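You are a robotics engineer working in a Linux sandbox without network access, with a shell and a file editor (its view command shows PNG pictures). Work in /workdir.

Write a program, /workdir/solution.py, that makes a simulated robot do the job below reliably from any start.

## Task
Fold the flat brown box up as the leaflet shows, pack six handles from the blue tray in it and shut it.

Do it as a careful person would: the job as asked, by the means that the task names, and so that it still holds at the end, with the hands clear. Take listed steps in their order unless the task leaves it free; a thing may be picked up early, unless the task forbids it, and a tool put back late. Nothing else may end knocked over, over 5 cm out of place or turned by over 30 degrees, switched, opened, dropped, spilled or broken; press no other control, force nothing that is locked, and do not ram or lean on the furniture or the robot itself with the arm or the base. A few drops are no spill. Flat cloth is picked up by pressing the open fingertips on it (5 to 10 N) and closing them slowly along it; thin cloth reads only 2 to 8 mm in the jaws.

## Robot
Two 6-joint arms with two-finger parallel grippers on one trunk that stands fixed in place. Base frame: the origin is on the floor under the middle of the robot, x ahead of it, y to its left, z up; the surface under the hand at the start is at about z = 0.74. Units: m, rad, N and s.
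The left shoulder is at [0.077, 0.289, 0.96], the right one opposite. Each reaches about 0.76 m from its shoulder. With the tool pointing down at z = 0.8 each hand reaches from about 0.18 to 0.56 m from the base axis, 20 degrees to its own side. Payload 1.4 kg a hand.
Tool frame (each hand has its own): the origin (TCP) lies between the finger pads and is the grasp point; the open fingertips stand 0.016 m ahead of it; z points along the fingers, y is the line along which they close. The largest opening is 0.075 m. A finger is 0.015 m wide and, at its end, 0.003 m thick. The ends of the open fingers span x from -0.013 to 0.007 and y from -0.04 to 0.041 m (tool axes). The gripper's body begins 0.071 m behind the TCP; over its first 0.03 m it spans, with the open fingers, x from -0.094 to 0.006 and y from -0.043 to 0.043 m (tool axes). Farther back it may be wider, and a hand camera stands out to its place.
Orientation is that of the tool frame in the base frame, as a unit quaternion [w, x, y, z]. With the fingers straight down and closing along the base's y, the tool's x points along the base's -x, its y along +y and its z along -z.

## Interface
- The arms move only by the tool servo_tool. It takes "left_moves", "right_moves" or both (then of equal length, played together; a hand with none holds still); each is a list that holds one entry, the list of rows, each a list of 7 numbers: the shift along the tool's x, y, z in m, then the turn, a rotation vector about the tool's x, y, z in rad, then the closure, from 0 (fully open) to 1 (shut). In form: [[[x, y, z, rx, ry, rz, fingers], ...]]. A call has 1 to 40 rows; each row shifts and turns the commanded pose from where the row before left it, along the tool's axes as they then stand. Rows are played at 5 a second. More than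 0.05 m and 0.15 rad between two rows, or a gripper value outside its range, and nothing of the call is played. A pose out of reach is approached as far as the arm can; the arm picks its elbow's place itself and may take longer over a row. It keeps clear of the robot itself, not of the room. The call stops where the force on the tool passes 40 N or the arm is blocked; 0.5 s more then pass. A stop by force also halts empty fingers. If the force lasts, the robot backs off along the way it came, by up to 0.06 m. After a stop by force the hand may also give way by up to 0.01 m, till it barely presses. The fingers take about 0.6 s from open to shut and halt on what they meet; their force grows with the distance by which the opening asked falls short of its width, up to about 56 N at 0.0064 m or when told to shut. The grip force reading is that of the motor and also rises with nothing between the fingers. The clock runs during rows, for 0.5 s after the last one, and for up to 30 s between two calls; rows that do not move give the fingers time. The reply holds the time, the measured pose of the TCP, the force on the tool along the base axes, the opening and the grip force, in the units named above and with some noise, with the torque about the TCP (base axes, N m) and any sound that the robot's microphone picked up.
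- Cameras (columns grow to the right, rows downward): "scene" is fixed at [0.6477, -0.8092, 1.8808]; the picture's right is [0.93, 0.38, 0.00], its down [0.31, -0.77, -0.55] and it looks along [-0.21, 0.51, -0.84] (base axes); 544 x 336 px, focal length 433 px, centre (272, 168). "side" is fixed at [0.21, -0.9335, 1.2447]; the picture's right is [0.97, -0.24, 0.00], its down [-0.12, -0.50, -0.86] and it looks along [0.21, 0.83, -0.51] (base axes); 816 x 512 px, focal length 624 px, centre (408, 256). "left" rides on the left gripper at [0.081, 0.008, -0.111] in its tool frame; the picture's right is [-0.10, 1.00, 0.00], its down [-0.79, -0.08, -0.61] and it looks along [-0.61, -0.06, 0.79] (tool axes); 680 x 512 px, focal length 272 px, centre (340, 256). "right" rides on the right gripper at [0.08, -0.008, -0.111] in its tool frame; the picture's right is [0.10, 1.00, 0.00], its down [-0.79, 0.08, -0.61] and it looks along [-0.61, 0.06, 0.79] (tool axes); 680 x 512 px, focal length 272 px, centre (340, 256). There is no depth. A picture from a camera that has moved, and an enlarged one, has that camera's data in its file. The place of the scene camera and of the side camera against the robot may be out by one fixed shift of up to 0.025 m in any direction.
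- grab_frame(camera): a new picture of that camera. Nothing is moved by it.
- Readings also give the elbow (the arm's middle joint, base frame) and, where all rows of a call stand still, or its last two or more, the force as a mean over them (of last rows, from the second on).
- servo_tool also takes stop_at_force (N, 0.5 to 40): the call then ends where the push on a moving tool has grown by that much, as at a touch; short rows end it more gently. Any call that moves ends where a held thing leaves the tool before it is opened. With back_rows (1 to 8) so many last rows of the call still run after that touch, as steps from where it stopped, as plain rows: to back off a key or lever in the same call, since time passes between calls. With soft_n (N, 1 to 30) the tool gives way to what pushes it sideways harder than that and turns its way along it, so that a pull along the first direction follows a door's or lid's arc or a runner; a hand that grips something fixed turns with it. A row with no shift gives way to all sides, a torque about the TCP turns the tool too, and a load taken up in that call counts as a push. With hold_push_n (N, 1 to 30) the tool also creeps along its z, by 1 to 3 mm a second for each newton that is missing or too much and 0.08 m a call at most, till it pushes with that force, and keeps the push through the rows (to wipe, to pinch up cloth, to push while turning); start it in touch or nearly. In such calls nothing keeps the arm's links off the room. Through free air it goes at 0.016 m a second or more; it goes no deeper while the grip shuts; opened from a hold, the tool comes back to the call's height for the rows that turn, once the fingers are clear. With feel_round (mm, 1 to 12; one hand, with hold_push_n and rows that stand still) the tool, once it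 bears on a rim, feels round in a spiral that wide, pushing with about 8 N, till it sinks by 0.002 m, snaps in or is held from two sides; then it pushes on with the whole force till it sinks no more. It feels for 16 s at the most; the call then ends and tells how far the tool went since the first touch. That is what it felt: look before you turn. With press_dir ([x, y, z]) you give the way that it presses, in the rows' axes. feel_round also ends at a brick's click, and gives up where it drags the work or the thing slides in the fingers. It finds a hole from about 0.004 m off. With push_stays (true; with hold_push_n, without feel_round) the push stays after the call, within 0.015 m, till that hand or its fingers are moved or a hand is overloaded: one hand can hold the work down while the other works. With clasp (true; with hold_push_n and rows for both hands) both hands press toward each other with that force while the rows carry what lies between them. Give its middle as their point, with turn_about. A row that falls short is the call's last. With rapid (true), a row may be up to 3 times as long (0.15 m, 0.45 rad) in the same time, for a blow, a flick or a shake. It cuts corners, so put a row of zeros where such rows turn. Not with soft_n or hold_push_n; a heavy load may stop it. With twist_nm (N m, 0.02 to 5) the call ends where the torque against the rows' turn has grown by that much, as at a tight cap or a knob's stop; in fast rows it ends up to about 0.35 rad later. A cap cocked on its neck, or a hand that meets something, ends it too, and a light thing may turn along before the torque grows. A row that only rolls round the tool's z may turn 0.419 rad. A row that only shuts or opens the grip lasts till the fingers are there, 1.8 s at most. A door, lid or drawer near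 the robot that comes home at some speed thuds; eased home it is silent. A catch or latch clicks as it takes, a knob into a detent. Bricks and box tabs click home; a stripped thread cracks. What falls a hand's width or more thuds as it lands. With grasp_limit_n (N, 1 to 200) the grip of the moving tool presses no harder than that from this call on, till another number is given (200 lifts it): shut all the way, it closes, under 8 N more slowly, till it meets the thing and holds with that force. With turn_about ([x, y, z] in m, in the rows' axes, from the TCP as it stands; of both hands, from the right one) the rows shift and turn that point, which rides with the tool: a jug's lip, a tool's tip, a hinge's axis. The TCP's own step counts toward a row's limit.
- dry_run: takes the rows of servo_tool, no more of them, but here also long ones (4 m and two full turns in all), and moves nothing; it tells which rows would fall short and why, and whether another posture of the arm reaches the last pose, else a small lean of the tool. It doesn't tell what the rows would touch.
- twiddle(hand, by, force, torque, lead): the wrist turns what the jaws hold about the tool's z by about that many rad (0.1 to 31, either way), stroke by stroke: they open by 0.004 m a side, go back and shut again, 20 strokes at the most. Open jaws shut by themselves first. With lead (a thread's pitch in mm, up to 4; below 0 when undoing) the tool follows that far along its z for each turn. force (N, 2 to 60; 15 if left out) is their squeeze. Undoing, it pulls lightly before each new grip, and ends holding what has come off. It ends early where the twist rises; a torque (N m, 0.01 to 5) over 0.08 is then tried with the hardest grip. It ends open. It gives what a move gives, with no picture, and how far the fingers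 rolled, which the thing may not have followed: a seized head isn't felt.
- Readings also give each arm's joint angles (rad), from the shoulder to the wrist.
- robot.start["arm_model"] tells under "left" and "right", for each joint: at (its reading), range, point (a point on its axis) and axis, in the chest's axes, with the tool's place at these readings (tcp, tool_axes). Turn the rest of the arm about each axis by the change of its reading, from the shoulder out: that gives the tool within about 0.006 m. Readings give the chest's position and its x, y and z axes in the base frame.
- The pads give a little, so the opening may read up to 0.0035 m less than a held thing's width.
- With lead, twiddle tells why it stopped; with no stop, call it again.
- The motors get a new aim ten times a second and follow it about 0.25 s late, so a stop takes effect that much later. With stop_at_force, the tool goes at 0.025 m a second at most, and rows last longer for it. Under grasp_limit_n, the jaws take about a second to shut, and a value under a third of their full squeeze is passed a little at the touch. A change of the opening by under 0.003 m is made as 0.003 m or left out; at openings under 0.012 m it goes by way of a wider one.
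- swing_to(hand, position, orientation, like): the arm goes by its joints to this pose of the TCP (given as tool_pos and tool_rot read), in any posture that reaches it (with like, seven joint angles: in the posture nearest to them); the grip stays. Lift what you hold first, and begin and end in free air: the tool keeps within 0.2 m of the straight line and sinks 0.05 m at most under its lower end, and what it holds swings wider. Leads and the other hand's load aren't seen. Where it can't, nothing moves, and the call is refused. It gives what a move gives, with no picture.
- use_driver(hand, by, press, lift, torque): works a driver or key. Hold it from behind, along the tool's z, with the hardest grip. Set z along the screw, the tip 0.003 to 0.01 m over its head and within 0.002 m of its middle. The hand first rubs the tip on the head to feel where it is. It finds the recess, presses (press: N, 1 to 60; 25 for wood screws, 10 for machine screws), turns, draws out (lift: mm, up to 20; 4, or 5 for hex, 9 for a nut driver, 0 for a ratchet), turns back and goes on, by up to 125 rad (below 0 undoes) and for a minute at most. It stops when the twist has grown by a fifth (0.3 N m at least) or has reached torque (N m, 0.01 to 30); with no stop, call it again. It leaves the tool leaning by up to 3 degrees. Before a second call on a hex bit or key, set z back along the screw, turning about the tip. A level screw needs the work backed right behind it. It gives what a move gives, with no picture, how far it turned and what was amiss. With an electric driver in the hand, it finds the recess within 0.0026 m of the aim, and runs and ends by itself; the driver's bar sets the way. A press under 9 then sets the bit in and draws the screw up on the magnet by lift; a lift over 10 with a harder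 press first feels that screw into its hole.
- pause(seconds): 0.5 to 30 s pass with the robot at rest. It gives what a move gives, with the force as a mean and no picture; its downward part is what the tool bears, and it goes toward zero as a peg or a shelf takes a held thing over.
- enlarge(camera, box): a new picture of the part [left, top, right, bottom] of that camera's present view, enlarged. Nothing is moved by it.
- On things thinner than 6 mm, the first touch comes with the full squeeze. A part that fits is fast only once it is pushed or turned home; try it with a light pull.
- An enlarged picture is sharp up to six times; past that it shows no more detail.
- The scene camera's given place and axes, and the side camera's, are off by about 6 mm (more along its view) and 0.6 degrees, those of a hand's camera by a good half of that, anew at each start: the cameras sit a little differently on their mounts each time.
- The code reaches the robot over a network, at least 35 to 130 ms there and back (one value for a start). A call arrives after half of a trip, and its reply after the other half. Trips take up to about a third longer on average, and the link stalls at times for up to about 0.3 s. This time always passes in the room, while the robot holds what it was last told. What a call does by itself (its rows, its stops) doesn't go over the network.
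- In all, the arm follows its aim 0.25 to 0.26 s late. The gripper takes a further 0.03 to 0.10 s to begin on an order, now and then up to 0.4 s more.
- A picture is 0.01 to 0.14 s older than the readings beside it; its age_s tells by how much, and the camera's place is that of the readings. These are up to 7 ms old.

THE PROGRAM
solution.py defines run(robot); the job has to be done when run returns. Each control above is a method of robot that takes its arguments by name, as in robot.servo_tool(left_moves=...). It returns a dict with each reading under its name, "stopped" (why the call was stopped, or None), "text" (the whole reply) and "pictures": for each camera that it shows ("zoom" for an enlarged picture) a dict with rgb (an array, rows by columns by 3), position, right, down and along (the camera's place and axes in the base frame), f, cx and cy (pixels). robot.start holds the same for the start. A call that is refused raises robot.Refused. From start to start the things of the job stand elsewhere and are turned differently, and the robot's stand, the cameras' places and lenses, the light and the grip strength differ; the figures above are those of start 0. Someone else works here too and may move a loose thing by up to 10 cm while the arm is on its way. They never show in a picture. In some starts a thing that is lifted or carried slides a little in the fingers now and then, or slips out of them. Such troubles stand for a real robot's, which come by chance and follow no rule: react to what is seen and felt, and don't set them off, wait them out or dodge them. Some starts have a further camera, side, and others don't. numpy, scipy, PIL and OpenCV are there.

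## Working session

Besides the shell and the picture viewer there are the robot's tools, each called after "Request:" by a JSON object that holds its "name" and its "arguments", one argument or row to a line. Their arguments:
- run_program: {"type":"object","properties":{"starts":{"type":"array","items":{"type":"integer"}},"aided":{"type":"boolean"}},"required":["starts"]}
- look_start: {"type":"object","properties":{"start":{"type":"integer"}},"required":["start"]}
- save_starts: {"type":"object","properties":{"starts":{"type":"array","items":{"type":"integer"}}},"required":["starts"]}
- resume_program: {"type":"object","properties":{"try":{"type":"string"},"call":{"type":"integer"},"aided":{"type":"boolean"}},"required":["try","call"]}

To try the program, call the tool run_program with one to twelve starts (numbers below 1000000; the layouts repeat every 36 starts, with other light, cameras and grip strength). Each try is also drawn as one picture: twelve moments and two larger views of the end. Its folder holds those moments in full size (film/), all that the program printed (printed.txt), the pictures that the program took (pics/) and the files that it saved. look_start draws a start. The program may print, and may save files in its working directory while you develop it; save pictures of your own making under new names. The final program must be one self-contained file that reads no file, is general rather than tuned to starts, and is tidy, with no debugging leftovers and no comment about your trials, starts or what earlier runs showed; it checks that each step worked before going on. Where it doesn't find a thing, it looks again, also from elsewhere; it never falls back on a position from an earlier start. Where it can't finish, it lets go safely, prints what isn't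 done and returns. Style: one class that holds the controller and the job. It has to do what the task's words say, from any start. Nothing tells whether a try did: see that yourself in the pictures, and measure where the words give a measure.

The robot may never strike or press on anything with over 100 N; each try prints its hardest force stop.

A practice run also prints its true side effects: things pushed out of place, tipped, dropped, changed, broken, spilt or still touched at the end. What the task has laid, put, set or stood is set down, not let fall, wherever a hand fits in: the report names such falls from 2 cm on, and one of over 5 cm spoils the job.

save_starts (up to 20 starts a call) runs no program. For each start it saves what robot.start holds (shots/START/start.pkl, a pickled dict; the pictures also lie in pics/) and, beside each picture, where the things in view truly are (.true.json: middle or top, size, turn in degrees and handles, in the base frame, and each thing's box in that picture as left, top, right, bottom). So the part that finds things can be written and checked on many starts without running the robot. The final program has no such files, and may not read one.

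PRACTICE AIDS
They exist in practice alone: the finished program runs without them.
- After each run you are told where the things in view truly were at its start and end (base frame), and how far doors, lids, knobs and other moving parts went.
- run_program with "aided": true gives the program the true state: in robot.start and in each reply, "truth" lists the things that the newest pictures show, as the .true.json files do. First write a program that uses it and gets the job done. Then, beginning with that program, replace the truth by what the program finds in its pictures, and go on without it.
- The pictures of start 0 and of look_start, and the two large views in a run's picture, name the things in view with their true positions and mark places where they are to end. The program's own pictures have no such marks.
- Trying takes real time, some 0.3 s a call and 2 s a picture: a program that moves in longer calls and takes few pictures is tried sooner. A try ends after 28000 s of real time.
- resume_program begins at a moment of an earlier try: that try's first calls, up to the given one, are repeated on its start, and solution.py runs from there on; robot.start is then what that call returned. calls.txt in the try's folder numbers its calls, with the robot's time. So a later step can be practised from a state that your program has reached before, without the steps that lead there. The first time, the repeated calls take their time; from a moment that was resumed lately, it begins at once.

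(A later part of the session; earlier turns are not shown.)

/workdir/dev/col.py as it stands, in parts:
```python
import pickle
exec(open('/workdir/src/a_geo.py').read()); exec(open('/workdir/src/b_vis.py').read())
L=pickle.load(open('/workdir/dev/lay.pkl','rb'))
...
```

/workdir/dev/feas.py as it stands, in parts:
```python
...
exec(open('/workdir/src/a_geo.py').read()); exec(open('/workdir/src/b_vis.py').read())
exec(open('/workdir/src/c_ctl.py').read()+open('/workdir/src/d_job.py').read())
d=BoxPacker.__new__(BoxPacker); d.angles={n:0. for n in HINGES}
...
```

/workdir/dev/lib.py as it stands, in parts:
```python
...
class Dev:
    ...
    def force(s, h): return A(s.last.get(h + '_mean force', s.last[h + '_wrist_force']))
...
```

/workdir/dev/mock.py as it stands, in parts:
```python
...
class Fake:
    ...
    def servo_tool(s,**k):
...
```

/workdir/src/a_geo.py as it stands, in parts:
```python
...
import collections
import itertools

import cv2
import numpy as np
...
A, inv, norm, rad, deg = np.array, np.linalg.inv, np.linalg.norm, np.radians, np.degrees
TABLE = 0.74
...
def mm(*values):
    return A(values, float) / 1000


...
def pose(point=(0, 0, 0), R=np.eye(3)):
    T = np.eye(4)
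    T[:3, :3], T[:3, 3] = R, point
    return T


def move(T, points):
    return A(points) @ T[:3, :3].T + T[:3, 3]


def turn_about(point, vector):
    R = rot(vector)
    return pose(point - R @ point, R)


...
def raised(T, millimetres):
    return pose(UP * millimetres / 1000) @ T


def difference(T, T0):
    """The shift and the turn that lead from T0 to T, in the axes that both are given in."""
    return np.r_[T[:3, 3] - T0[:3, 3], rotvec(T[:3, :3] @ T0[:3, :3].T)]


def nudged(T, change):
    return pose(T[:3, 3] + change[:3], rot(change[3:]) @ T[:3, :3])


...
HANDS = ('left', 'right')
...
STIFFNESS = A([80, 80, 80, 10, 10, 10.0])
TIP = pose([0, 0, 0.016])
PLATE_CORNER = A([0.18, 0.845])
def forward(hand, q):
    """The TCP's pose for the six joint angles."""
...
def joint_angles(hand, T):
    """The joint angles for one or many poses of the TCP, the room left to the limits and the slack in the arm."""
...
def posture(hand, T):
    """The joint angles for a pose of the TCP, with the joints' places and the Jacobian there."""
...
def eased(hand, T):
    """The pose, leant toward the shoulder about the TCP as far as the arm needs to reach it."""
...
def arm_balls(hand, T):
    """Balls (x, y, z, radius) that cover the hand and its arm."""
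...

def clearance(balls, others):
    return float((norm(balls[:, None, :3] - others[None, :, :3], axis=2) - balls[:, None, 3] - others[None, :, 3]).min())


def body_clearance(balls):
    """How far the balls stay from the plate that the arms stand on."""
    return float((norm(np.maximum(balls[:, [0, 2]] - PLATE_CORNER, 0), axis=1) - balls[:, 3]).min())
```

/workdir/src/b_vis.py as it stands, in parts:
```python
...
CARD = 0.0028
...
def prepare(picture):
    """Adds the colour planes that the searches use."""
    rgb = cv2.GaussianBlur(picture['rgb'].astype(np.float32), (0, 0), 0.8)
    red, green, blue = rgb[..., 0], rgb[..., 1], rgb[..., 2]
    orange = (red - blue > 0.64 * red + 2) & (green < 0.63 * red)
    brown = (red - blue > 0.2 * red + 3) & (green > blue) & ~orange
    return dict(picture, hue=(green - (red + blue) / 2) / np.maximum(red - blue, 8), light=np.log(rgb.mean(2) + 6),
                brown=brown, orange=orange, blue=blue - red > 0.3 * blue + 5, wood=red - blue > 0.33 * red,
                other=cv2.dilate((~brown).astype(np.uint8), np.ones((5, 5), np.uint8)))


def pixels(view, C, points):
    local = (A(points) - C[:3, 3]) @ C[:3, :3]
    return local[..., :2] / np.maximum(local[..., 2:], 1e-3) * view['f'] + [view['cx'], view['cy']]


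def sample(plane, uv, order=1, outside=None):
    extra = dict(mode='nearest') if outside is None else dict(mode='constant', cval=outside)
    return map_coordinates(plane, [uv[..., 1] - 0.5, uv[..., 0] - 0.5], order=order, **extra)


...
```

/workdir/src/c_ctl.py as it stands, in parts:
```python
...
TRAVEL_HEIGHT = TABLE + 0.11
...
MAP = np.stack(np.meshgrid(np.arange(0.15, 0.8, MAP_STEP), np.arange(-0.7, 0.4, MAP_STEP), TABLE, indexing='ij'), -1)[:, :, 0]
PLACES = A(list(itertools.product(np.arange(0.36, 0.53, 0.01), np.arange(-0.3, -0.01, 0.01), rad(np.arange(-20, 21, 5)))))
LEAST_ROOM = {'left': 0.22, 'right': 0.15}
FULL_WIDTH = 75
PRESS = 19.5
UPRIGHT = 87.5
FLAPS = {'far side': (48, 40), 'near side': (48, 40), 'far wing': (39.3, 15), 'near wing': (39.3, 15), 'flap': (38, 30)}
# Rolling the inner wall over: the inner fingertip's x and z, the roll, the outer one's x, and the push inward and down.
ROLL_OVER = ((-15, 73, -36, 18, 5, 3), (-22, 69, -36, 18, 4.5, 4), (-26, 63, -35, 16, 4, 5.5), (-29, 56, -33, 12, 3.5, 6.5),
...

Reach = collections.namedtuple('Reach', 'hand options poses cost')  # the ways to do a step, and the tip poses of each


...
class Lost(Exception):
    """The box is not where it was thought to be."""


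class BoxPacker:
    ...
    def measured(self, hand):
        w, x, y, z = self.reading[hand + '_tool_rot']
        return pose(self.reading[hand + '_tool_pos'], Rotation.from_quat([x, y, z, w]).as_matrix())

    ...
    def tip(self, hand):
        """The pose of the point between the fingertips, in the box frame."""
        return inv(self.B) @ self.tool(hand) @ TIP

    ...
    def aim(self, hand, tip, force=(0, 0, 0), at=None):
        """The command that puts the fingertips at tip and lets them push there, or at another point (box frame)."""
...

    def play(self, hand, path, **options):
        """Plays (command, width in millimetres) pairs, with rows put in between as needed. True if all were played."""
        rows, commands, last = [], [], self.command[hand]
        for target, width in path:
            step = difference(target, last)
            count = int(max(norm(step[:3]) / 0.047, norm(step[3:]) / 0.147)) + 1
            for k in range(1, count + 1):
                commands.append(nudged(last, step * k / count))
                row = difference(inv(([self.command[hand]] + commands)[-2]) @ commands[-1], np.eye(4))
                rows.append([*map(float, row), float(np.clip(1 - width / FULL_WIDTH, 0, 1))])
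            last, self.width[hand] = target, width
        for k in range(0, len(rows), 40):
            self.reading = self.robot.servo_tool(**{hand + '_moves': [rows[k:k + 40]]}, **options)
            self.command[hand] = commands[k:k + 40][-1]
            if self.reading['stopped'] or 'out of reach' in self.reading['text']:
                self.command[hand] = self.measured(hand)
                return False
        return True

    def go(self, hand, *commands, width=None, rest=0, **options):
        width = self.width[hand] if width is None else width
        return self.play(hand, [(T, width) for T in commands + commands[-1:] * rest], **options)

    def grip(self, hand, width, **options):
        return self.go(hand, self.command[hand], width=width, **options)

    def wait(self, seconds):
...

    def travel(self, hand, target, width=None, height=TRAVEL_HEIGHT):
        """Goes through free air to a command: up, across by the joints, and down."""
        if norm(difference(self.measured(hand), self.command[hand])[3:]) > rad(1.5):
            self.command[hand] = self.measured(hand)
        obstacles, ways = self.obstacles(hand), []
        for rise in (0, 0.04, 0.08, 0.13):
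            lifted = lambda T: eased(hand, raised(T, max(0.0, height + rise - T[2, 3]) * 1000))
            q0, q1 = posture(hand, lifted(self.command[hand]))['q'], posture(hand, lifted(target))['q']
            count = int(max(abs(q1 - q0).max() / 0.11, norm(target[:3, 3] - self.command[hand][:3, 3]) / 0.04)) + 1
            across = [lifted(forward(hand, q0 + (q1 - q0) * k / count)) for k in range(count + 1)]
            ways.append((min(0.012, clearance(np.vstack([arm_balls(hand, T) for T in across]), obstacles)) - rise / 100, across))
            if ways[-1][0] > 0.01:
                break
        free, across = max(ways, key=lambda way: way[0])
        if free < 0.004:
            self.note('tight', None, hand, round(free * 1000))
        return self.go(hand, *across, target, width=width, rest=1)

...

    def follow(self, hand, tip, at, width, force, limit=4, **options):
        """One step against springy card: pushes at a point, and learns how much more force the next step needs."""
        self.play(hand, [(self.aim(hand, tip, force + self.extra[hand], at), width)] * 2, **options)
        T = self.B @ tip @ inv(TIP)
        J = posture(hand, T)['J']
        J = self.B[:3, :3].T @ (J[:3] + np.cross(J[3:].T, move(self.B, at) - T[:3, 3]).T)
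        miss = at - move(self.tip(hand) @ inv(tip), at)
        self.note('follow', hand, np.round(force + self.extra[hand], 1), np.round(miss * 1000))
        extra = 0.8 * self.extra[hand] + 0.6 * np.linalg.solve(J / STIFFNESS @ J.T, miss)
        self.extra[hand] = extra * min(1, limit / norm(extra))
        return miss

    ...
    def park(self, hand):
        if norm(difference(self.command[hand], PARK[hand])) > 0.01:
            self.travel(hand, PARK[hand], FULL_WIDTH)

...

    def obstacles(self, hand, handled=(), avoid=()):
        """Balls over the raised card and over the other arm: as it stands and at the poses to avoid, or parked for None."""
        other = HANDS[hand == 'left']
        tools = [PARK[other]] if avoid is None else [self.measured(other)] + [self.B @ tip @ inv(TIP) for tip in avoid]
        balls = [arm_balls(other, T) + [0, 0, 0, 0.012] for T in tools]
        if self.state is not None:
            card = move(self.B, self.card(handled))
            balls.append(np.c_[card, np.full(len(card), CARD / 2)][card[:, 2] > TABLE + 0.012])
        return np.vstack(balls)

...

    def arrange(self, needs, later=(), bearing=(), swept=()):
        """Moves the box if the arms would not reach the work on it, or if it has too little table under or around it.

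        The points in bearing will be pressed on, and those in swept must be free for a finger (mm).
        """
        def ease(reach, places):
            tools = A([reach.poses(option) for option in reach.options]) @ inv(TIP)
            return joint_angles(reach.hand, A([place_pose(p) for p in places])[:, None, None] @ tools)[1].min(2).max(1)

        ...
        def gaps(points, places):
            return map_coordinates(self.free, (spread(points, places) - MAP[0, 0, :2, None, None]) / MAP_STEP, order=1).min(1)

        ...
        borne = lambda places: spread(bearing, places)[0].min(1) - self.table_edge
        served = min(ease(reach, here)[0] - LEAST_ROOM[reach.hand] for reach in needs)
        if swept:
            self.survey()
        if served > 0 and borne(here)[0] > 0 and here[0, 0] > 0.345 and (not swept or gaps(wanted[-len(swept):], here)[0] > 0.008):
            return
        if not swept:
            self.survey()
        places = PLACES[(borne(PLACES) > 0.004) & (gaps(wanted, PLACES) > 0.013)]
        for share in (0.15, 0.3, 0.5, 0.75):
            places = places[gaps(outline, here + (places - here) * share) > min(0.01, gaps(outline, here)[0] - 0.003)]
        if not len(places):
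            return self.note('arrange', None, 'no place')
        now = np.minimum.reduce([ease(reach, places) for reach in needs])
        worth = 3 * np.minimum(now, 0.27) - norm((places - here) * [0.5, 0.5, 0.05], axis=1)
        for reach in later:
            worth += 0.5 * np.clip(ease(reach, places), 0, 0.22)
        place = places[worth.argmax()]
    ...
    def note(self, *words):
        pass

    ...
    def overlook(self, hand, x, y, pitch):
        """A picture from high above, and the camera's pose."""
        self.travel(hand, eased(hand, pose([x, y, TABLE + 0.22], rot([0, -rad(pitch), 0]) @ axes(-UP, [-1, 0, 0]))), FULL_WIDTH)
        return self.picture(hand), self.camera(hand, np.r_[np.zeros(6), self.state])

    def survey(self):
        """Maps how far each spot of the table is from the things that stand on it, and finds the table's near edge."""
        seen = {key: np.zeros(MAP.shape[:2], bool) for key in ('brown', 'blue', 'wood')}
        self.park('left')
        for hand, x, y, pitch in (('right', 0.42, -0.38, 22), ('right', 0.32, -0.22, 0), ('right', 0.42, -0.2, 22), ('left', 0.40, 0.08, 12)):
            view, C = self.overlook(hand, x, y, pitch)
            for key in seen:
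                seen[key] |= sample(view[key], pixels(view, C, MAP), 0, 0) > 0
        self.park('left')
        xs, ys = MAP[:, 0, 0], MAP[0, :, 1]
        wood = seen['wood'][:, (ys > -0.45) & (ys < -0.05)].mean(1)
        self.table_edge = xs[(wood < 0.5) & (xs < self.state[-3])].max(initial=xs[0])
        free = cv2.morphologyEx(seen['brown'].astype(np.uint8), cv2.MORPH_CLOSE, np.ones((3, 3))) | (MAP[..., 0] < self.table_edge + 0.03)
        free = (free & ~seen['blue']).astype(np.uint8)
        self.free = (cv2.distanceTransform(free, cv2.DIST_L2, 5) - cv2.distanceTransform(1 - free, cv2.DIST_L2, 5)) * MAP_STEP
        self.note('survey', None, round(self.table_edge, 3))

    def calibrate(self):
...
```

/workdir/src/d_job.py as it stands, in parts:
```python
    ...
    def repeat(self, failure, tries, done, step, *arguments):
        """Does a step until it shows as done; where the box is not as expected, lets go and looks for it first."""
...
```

```bash
cd /workdir; cp -r src dev/src_064; python3 - <<'EOF'
import re
p='src/a_geo.py'; s=open(p).read()
s=s.replace("import itertools\n","import itertools\nimport re\n")
s=s.replace('''def clearance(balls, others):
    return float((norm(balls[:, None, :3] - others[None, :, :3], axis=2) - balls[:, None, 3] - others[None, :, 3]).min())


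def body_clearance(balls):
    """How far the balls stay from the plate that the arms stand on."""
    return float((norm(np.maximum(balls[:, [0, 2]] - PLATE_CORNER, 0), axis=1) - balls[:, 3]).min())
''','''def clearance(balls, others):
    balls, others = balls.reshape(-1, 1, 4), others.reshape(1, -1, 4)
    return float((norm(balls[..., :3] - others[..., :3], axis=2) - balls[..., 3] - others[..., 3]).min(initial=1))


def arm_clearance(balls, others):
    """How far two arms stay from where the robot would stop them."""
    margin = np.repeat(mm(-3, 4, -5, 12), (15, 3, 3, 13))[:, None] * [0, 0, 0, 1]
    return clearance(balls + margin, others + margin)


def body_clearance(balls):
    """How far an arm stays from the plate that it stands on, and, but for its fingers, from the table."""
    plate = norm(np.maximum(balls[..., [0, 2]] - PLATE_CORNER, 0), axis=-1) - balls[..., 3]
    return float(min(plate.min(), (balls[..., 7:, 2] - balls[..., 7:, 3]).min() - TABLE))


def yielded(tip, force):
    """Roughly where the command lies while the fingertips push with this force."""
    wrist = move(tip, [-0.044, 0, -0.21])
    return pose(A(force) * [0.001, 0.001, 0.003]) @ turn_about(wrist, np.cross(tip[:3, 3] - wrist, force) / STIFFNESS[3]) @ tip
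''')
open(p,'w').write(s)

p='src/b_vis.py'; s=open(p).read()
s=s.replace("wood=red - blue > 0.33 * red,","warmth=(red - blue) / (red + 1),")
open(p,'w').write(s)

p='src/c_ctl.py'; s=open(p).read()
s=s.replace('''PLACES = A(list(itertools.product(np.arange(0.36, 0.53, 0.01), np.arange(-0.3, -0.01, 0.01), rad(np.arange(-20, 21, 5)))))
''','')
s=s.replace('''PRESS = 19.5
UPRIGHT = 87.5
FLAPS = {'far side': (48, 40), 'near side': (48, 40), 'far wing': (39.3, 15), 'near wing': (39.3, 15), 'flap': (38, 30)}
''','''EARS = [side + end for end in (' front ear', ' back ear') for side in ('far', 'near')]
# Where a tab is pinched (on the flat blank, mm), and the way that the fingers point there.
PINCHES = {'far front ear': ((108.5, 111), (-1, 0)), 'near front ear': ((-108.5, 111), (1, 0)),
           'far back ear': ((108.5, -111), (-1, 0)), 'near back ear': ((-108.5, -111), (1, 0)),
           'far wing': ((110, -231), (0, 1)), 'near wing': ((-110, -231), (0, 1)), 'flap': ((0, -284), (0, 1))}
''')
s=s.replace('''Reach = collections.namedtuple('Reach', 'hand options poses cost')  # the ways to do a step, and the tip poses of each
''','''# The ways in which a hand may do a step: for each option its tip poses and its cost. The hand is meant to touch the
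# handled panels, has to clear the others in its first poses (all, if checked is None) and pushes with about this force.
Reach = collections.namedtuple('Reach', 'hand options poses cost handled checked force', defaults=((), None, (0, 0, 0)))
Choice = collections.namedtuple('Choice', 'worth option balls room free')
''')
s=s.replace('''    """The box is not where it was thought to be."""''','''    """The box is not where or how it was thought to be, or a hand met something."""''')
a=s.index('    def play('); b=s.index('    def go(')
s=s[:a]+'''    def play(self, hand, path, **options):
        """Plays (command, width in millimetres) pairs, with rows put in between as needed."""
        rows, commands, last = [], [], self.command[hand]
        for target, width in path:
            step = difference(target, last)
            count = int(max(norm(step[:3]) / 0.047, norm(step[3:]) / 0.147)) + 1
            for k in range(1, count + 1):
                commands.append(nudged(last, step * k / count))
                row = difference(inv(([self.command[hand]] + commands)[-2]) @ commands[-1], np.eye(4))
                rows.append([*map(float, row), float(np.clip(1 - width / FULL_WIDTH, 0, 1))])
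            last, self.width[hand] = target, width
        for k in range(0, len(rows), 40):
            self.reading = self.robot.servo_tool(**{hand + '_moves': [rows[k:k + 40]]}, **options)
            stopped, start, end = self.reading['stopped'], self.command[hand], commands[k:k + 40][-1]
            self.command[hand] = self.measured(hand) if stopped else end
            if stopped and ('force' in stopped or 'blocked' in stopped):
                raise Lost(stopped)
            if stopped:
                return
            for shift, turn in re.findall(r'short by ([\\d.]+) m and ([\\d.]+) rad', self.reading['text']):
                if float(shift) > 0.006 or float(turn) > 0.06:
                    way = difference(start, end)
                    self.command[hand] = nudged(end, way * min(1, float(shift) / (norm(way[:3]) + 1e-6)))
                    raise Lost('out of reach')

'''+s[b:]
s=s.replace("        return self.play(hand, [(T, width) for T in commands + commands[-1:] * rest], **options)","        self.play(hand, [(T, width) for T in commands + commands[-1:] * rest], **options)")
s=s.replace("        return self.go(hand, self.command[hand], width=width, **options)","        self.go(hand, self.command[hand], width=width, **options)")
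a=s.index('    def travel('); b=s.index('    def follow(')
s=s[:a]+'''    def glide(self, hand, target):
        """Commands that slow down on the way to the target."""
        return [nudged(self.command[hand], difference(target, self.command[hand]) * share) for share in (0.45, 0.72, 0.88, 0.96, 1)]

    def travel(self, hand, target, width=None, height=TRAVEL_HEIGHT):
        """Goes through free air to a command: up, across by the joints, and down."""
        lag = difference(self.measured(hand), self.command[hand])
        if norm(lag[3:]) > rad(1.5) or norm(lag[:3]) > 0.02:
            self.command[hand] = self.measured(hand)
        other, card, ways = HANDS[hand == 'left'], self.raised_card(), []
        others = A([arm_balls(other, T) for T in (self.measured(other), self.command[other])])
        for rise in (0, 0.04, 0.08, 0.13):
            lifted = lambda T: eased(hand, raised(T, max(0.0, height + rise - T[2, 3]) * 1000))
            q0, q1 = posture(hand, lifted(self.command[hand]))['q'], posture(hand, lifted(target))['q']
            count = int(max(abs(q1 - q0).max() / 0.11, norm(target[:3, 3] - self.command[hand][:3, 3]) / 0.04)) + 1
            across = [lifted(forward(hand, q0 + (q1 - q0) * k / count)) for k in range(count + 1)]
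            balls = A([arm_balls(hand, T) for T in across])
            ways.append((min(0.012, clearance(balls, card), arm_clearance(balls, others)) - rise / 100, across))
            if ways[-1][0] > 0.01:
                break
        free, across = max(ways, key=lambda way: way[0])
        if free < 0.004:
            self.note('tight', None, hand, round(free * 1000))
        self.go(hand, *across, target, width=width, rest=1)

    def approach(self, hand, tip, width, height=TRAVEL_HEIGHT):
        self.trim[hand], self.extra[hand] = np.zeros(6), np.zeros(3)
        self.travel(hand, self.aim(hand, inv(self.B) @ eased(hand, self.B @ tip @ inv(TIP)) @ TIP), width, height)

    def settle(self, hand, tip):
        """Goes to a pose in free air and takes out what the joints' friction leaves of the way."""
        self.go(hand, *self.glide(hand, self.aim(hand, tip)))
        for _ in range(2):
            miss = difference(tip, self.tip(hand))
            if norm(miss[:2]) < 0.0012 and abs(miss[2]) < 0.003 and norm(miss[3:]) < rad(0.6):
                break
            wanted = posture(hand, self.aim(hand, tip))['q'] - self.trim[hand]
            self.trim[hand] += np.clip(0.7 * (wanted - posture(hand, self.measured(hand))['q']), -0.05, 0.05)
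            self.go(hand, self.aim(hand, tip), rest=1)

'''+s[b:]
a=s.index('    def obstacles('); b=s.index('    def arrange(')
s=s[:a]+'''    def raised_card(self, without=()):
        """Balls along the edges of the card that stands up."""
        if self.state is None:
            return np.zeros((0, 4))
        card = move(self.B, self.card(without))
        return np.c_[card, np.full(len(card), CARD / 2)][card[:, 2] > TABLE + 0.012]

    def rate(self, reach, within):
        """The options that are worth nearly as much as the best, by the room they leave to joint limits and card."""
        card, rated, choices = self.raised_card(reach.handled), [], []
        for option in reach.options:
            tips = A(reach.poses(option))
            room = joint_angles(reach.hand, self.B @ tips @ inv(TIP))[1].min()
            rated.append((min(room, 0.25) + min(room - 0.08, 0) * 5 - reach.cost(option), option, tips, room))
        for worth, option, tips, room in sorted(rated, key=lambda entry: -entry[0]):
            if choices and worth < max(choice.worth for choice in choices) - within:
                break
            balls = A([arm_balls(reach.hand, self.B @ tip @ inv(TIP)) for tip in [*tips, *[yielded(tip, reach.force) for tip in tips]]])
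            free = min(clearance(balls[:len(tips)][:reach.checked], card), body_clearance(balls[:len(tips)]))
            choices.append(Choice(worth + min(free - 0.008, 0) * 25, option, balls, room, free))
        return sorted(choices, key=lambda choice: -choice.worth)

    def choose(self, reach):
        best = self.rate(reach, 0)[0]
        self.note('choose', reach.hand, best.option, 'room %.2f free %.0f' % (best.room, best.free * 1000))
        return best.option

    def choose_both(self, first, second, cost=lambda one, two: 0):
        """The best options for two hands that work together and have to keep clear of each other."""
        pairs = [(one.worth + two.worth - cost(one.option, two.option), one, two)
                 for one, two in itertools.product(self.rate(first, 0.4), self.rate(second, 0.4))]
        best = (-np.inf,)
        for worth, one, two in sorted(pairs, key=lambda pair: -pair[0])[:400]:
            if worth > best[0]:
                free = arm_clearance(one.balls, two.balls)
                best = max(best, (worth + min(free - 0.01, 0) * 25, one, two, free), key=lambda pair: pair[0])
        for reach, choice in zip((first, second), best[1:]):
            self.note('choose', reach.hand, choice.option, 'room %.2f free %.0f' % (choice.room, min(choice.free, best[3]) * 1000))
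        return best[1].option, best[2].option

'''+s[b:]
s=s.replace('''        places = PLACES[(borne(PLACES) > 0.004) & (gaps(wanted, PLACES) > 0.013)]
''','''        turns = rad(np.arange(-20, 21, 5)) if self.standing_sides() else here[:, 2]
        places = A(list(itertools.product(np.arange(0.36, 0.53, 0.01), np.arange(-0.3, -0.01, 0.01), turns)))
        places = places[(borne(places) > 0.004) & (gaps(wanted, places) > 0.013)]
''')
a=s.index("        seen = {key: np.zeros(MAP"); b=s.index("        free = cv2.morph")
s=s[:a]+'''        seen = {key: np.zeros(MAP.shape[:2], bool) for key in ('brown', 'blue', 'wood')}
        base = move(self.B, mm(*itertools.product((-60, -30, 0, 30, 60), (-50, -25, 0, 25), (3,))))
        self.park('left')
        for hand, x, y, pitch in (('right', 0.42, -0.38, 22), ('right', 0.32, -0.22, 0), ('right', 0.42, -0.2, 22), ('left', 0.40, 0.08, 12)):
            view, C = self.overlook(hand, x, y, pitch)
            card = pixels(view, C, base)
            card = sample(view['warmth'], card)[sample(view['brown'], card, 0, 0) > 0]
            view['wood'] = view['warmth'] > (0.85 * np.median(card) if len(card) > 5 else np.inf)
            for key in seen:
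                seen[key] |= sample(view[key], pixels(view, C, MAP), 0, 0) > 0
        self.park('left')
        xs, ys = MAP[:, 0, 0], MAP[0, :, 1]
        if self.table_edge is None:
            self.table_edge = min(xs[np.argmax(seen['wood'][:, (ys > -0.45) & (ys < 0.05)].mean(1) > 0.7)], self.state[-3] - 0.12)
'''+s[b:]
open(p,'w').write(s)
EOF
```

```text
(no output)
```

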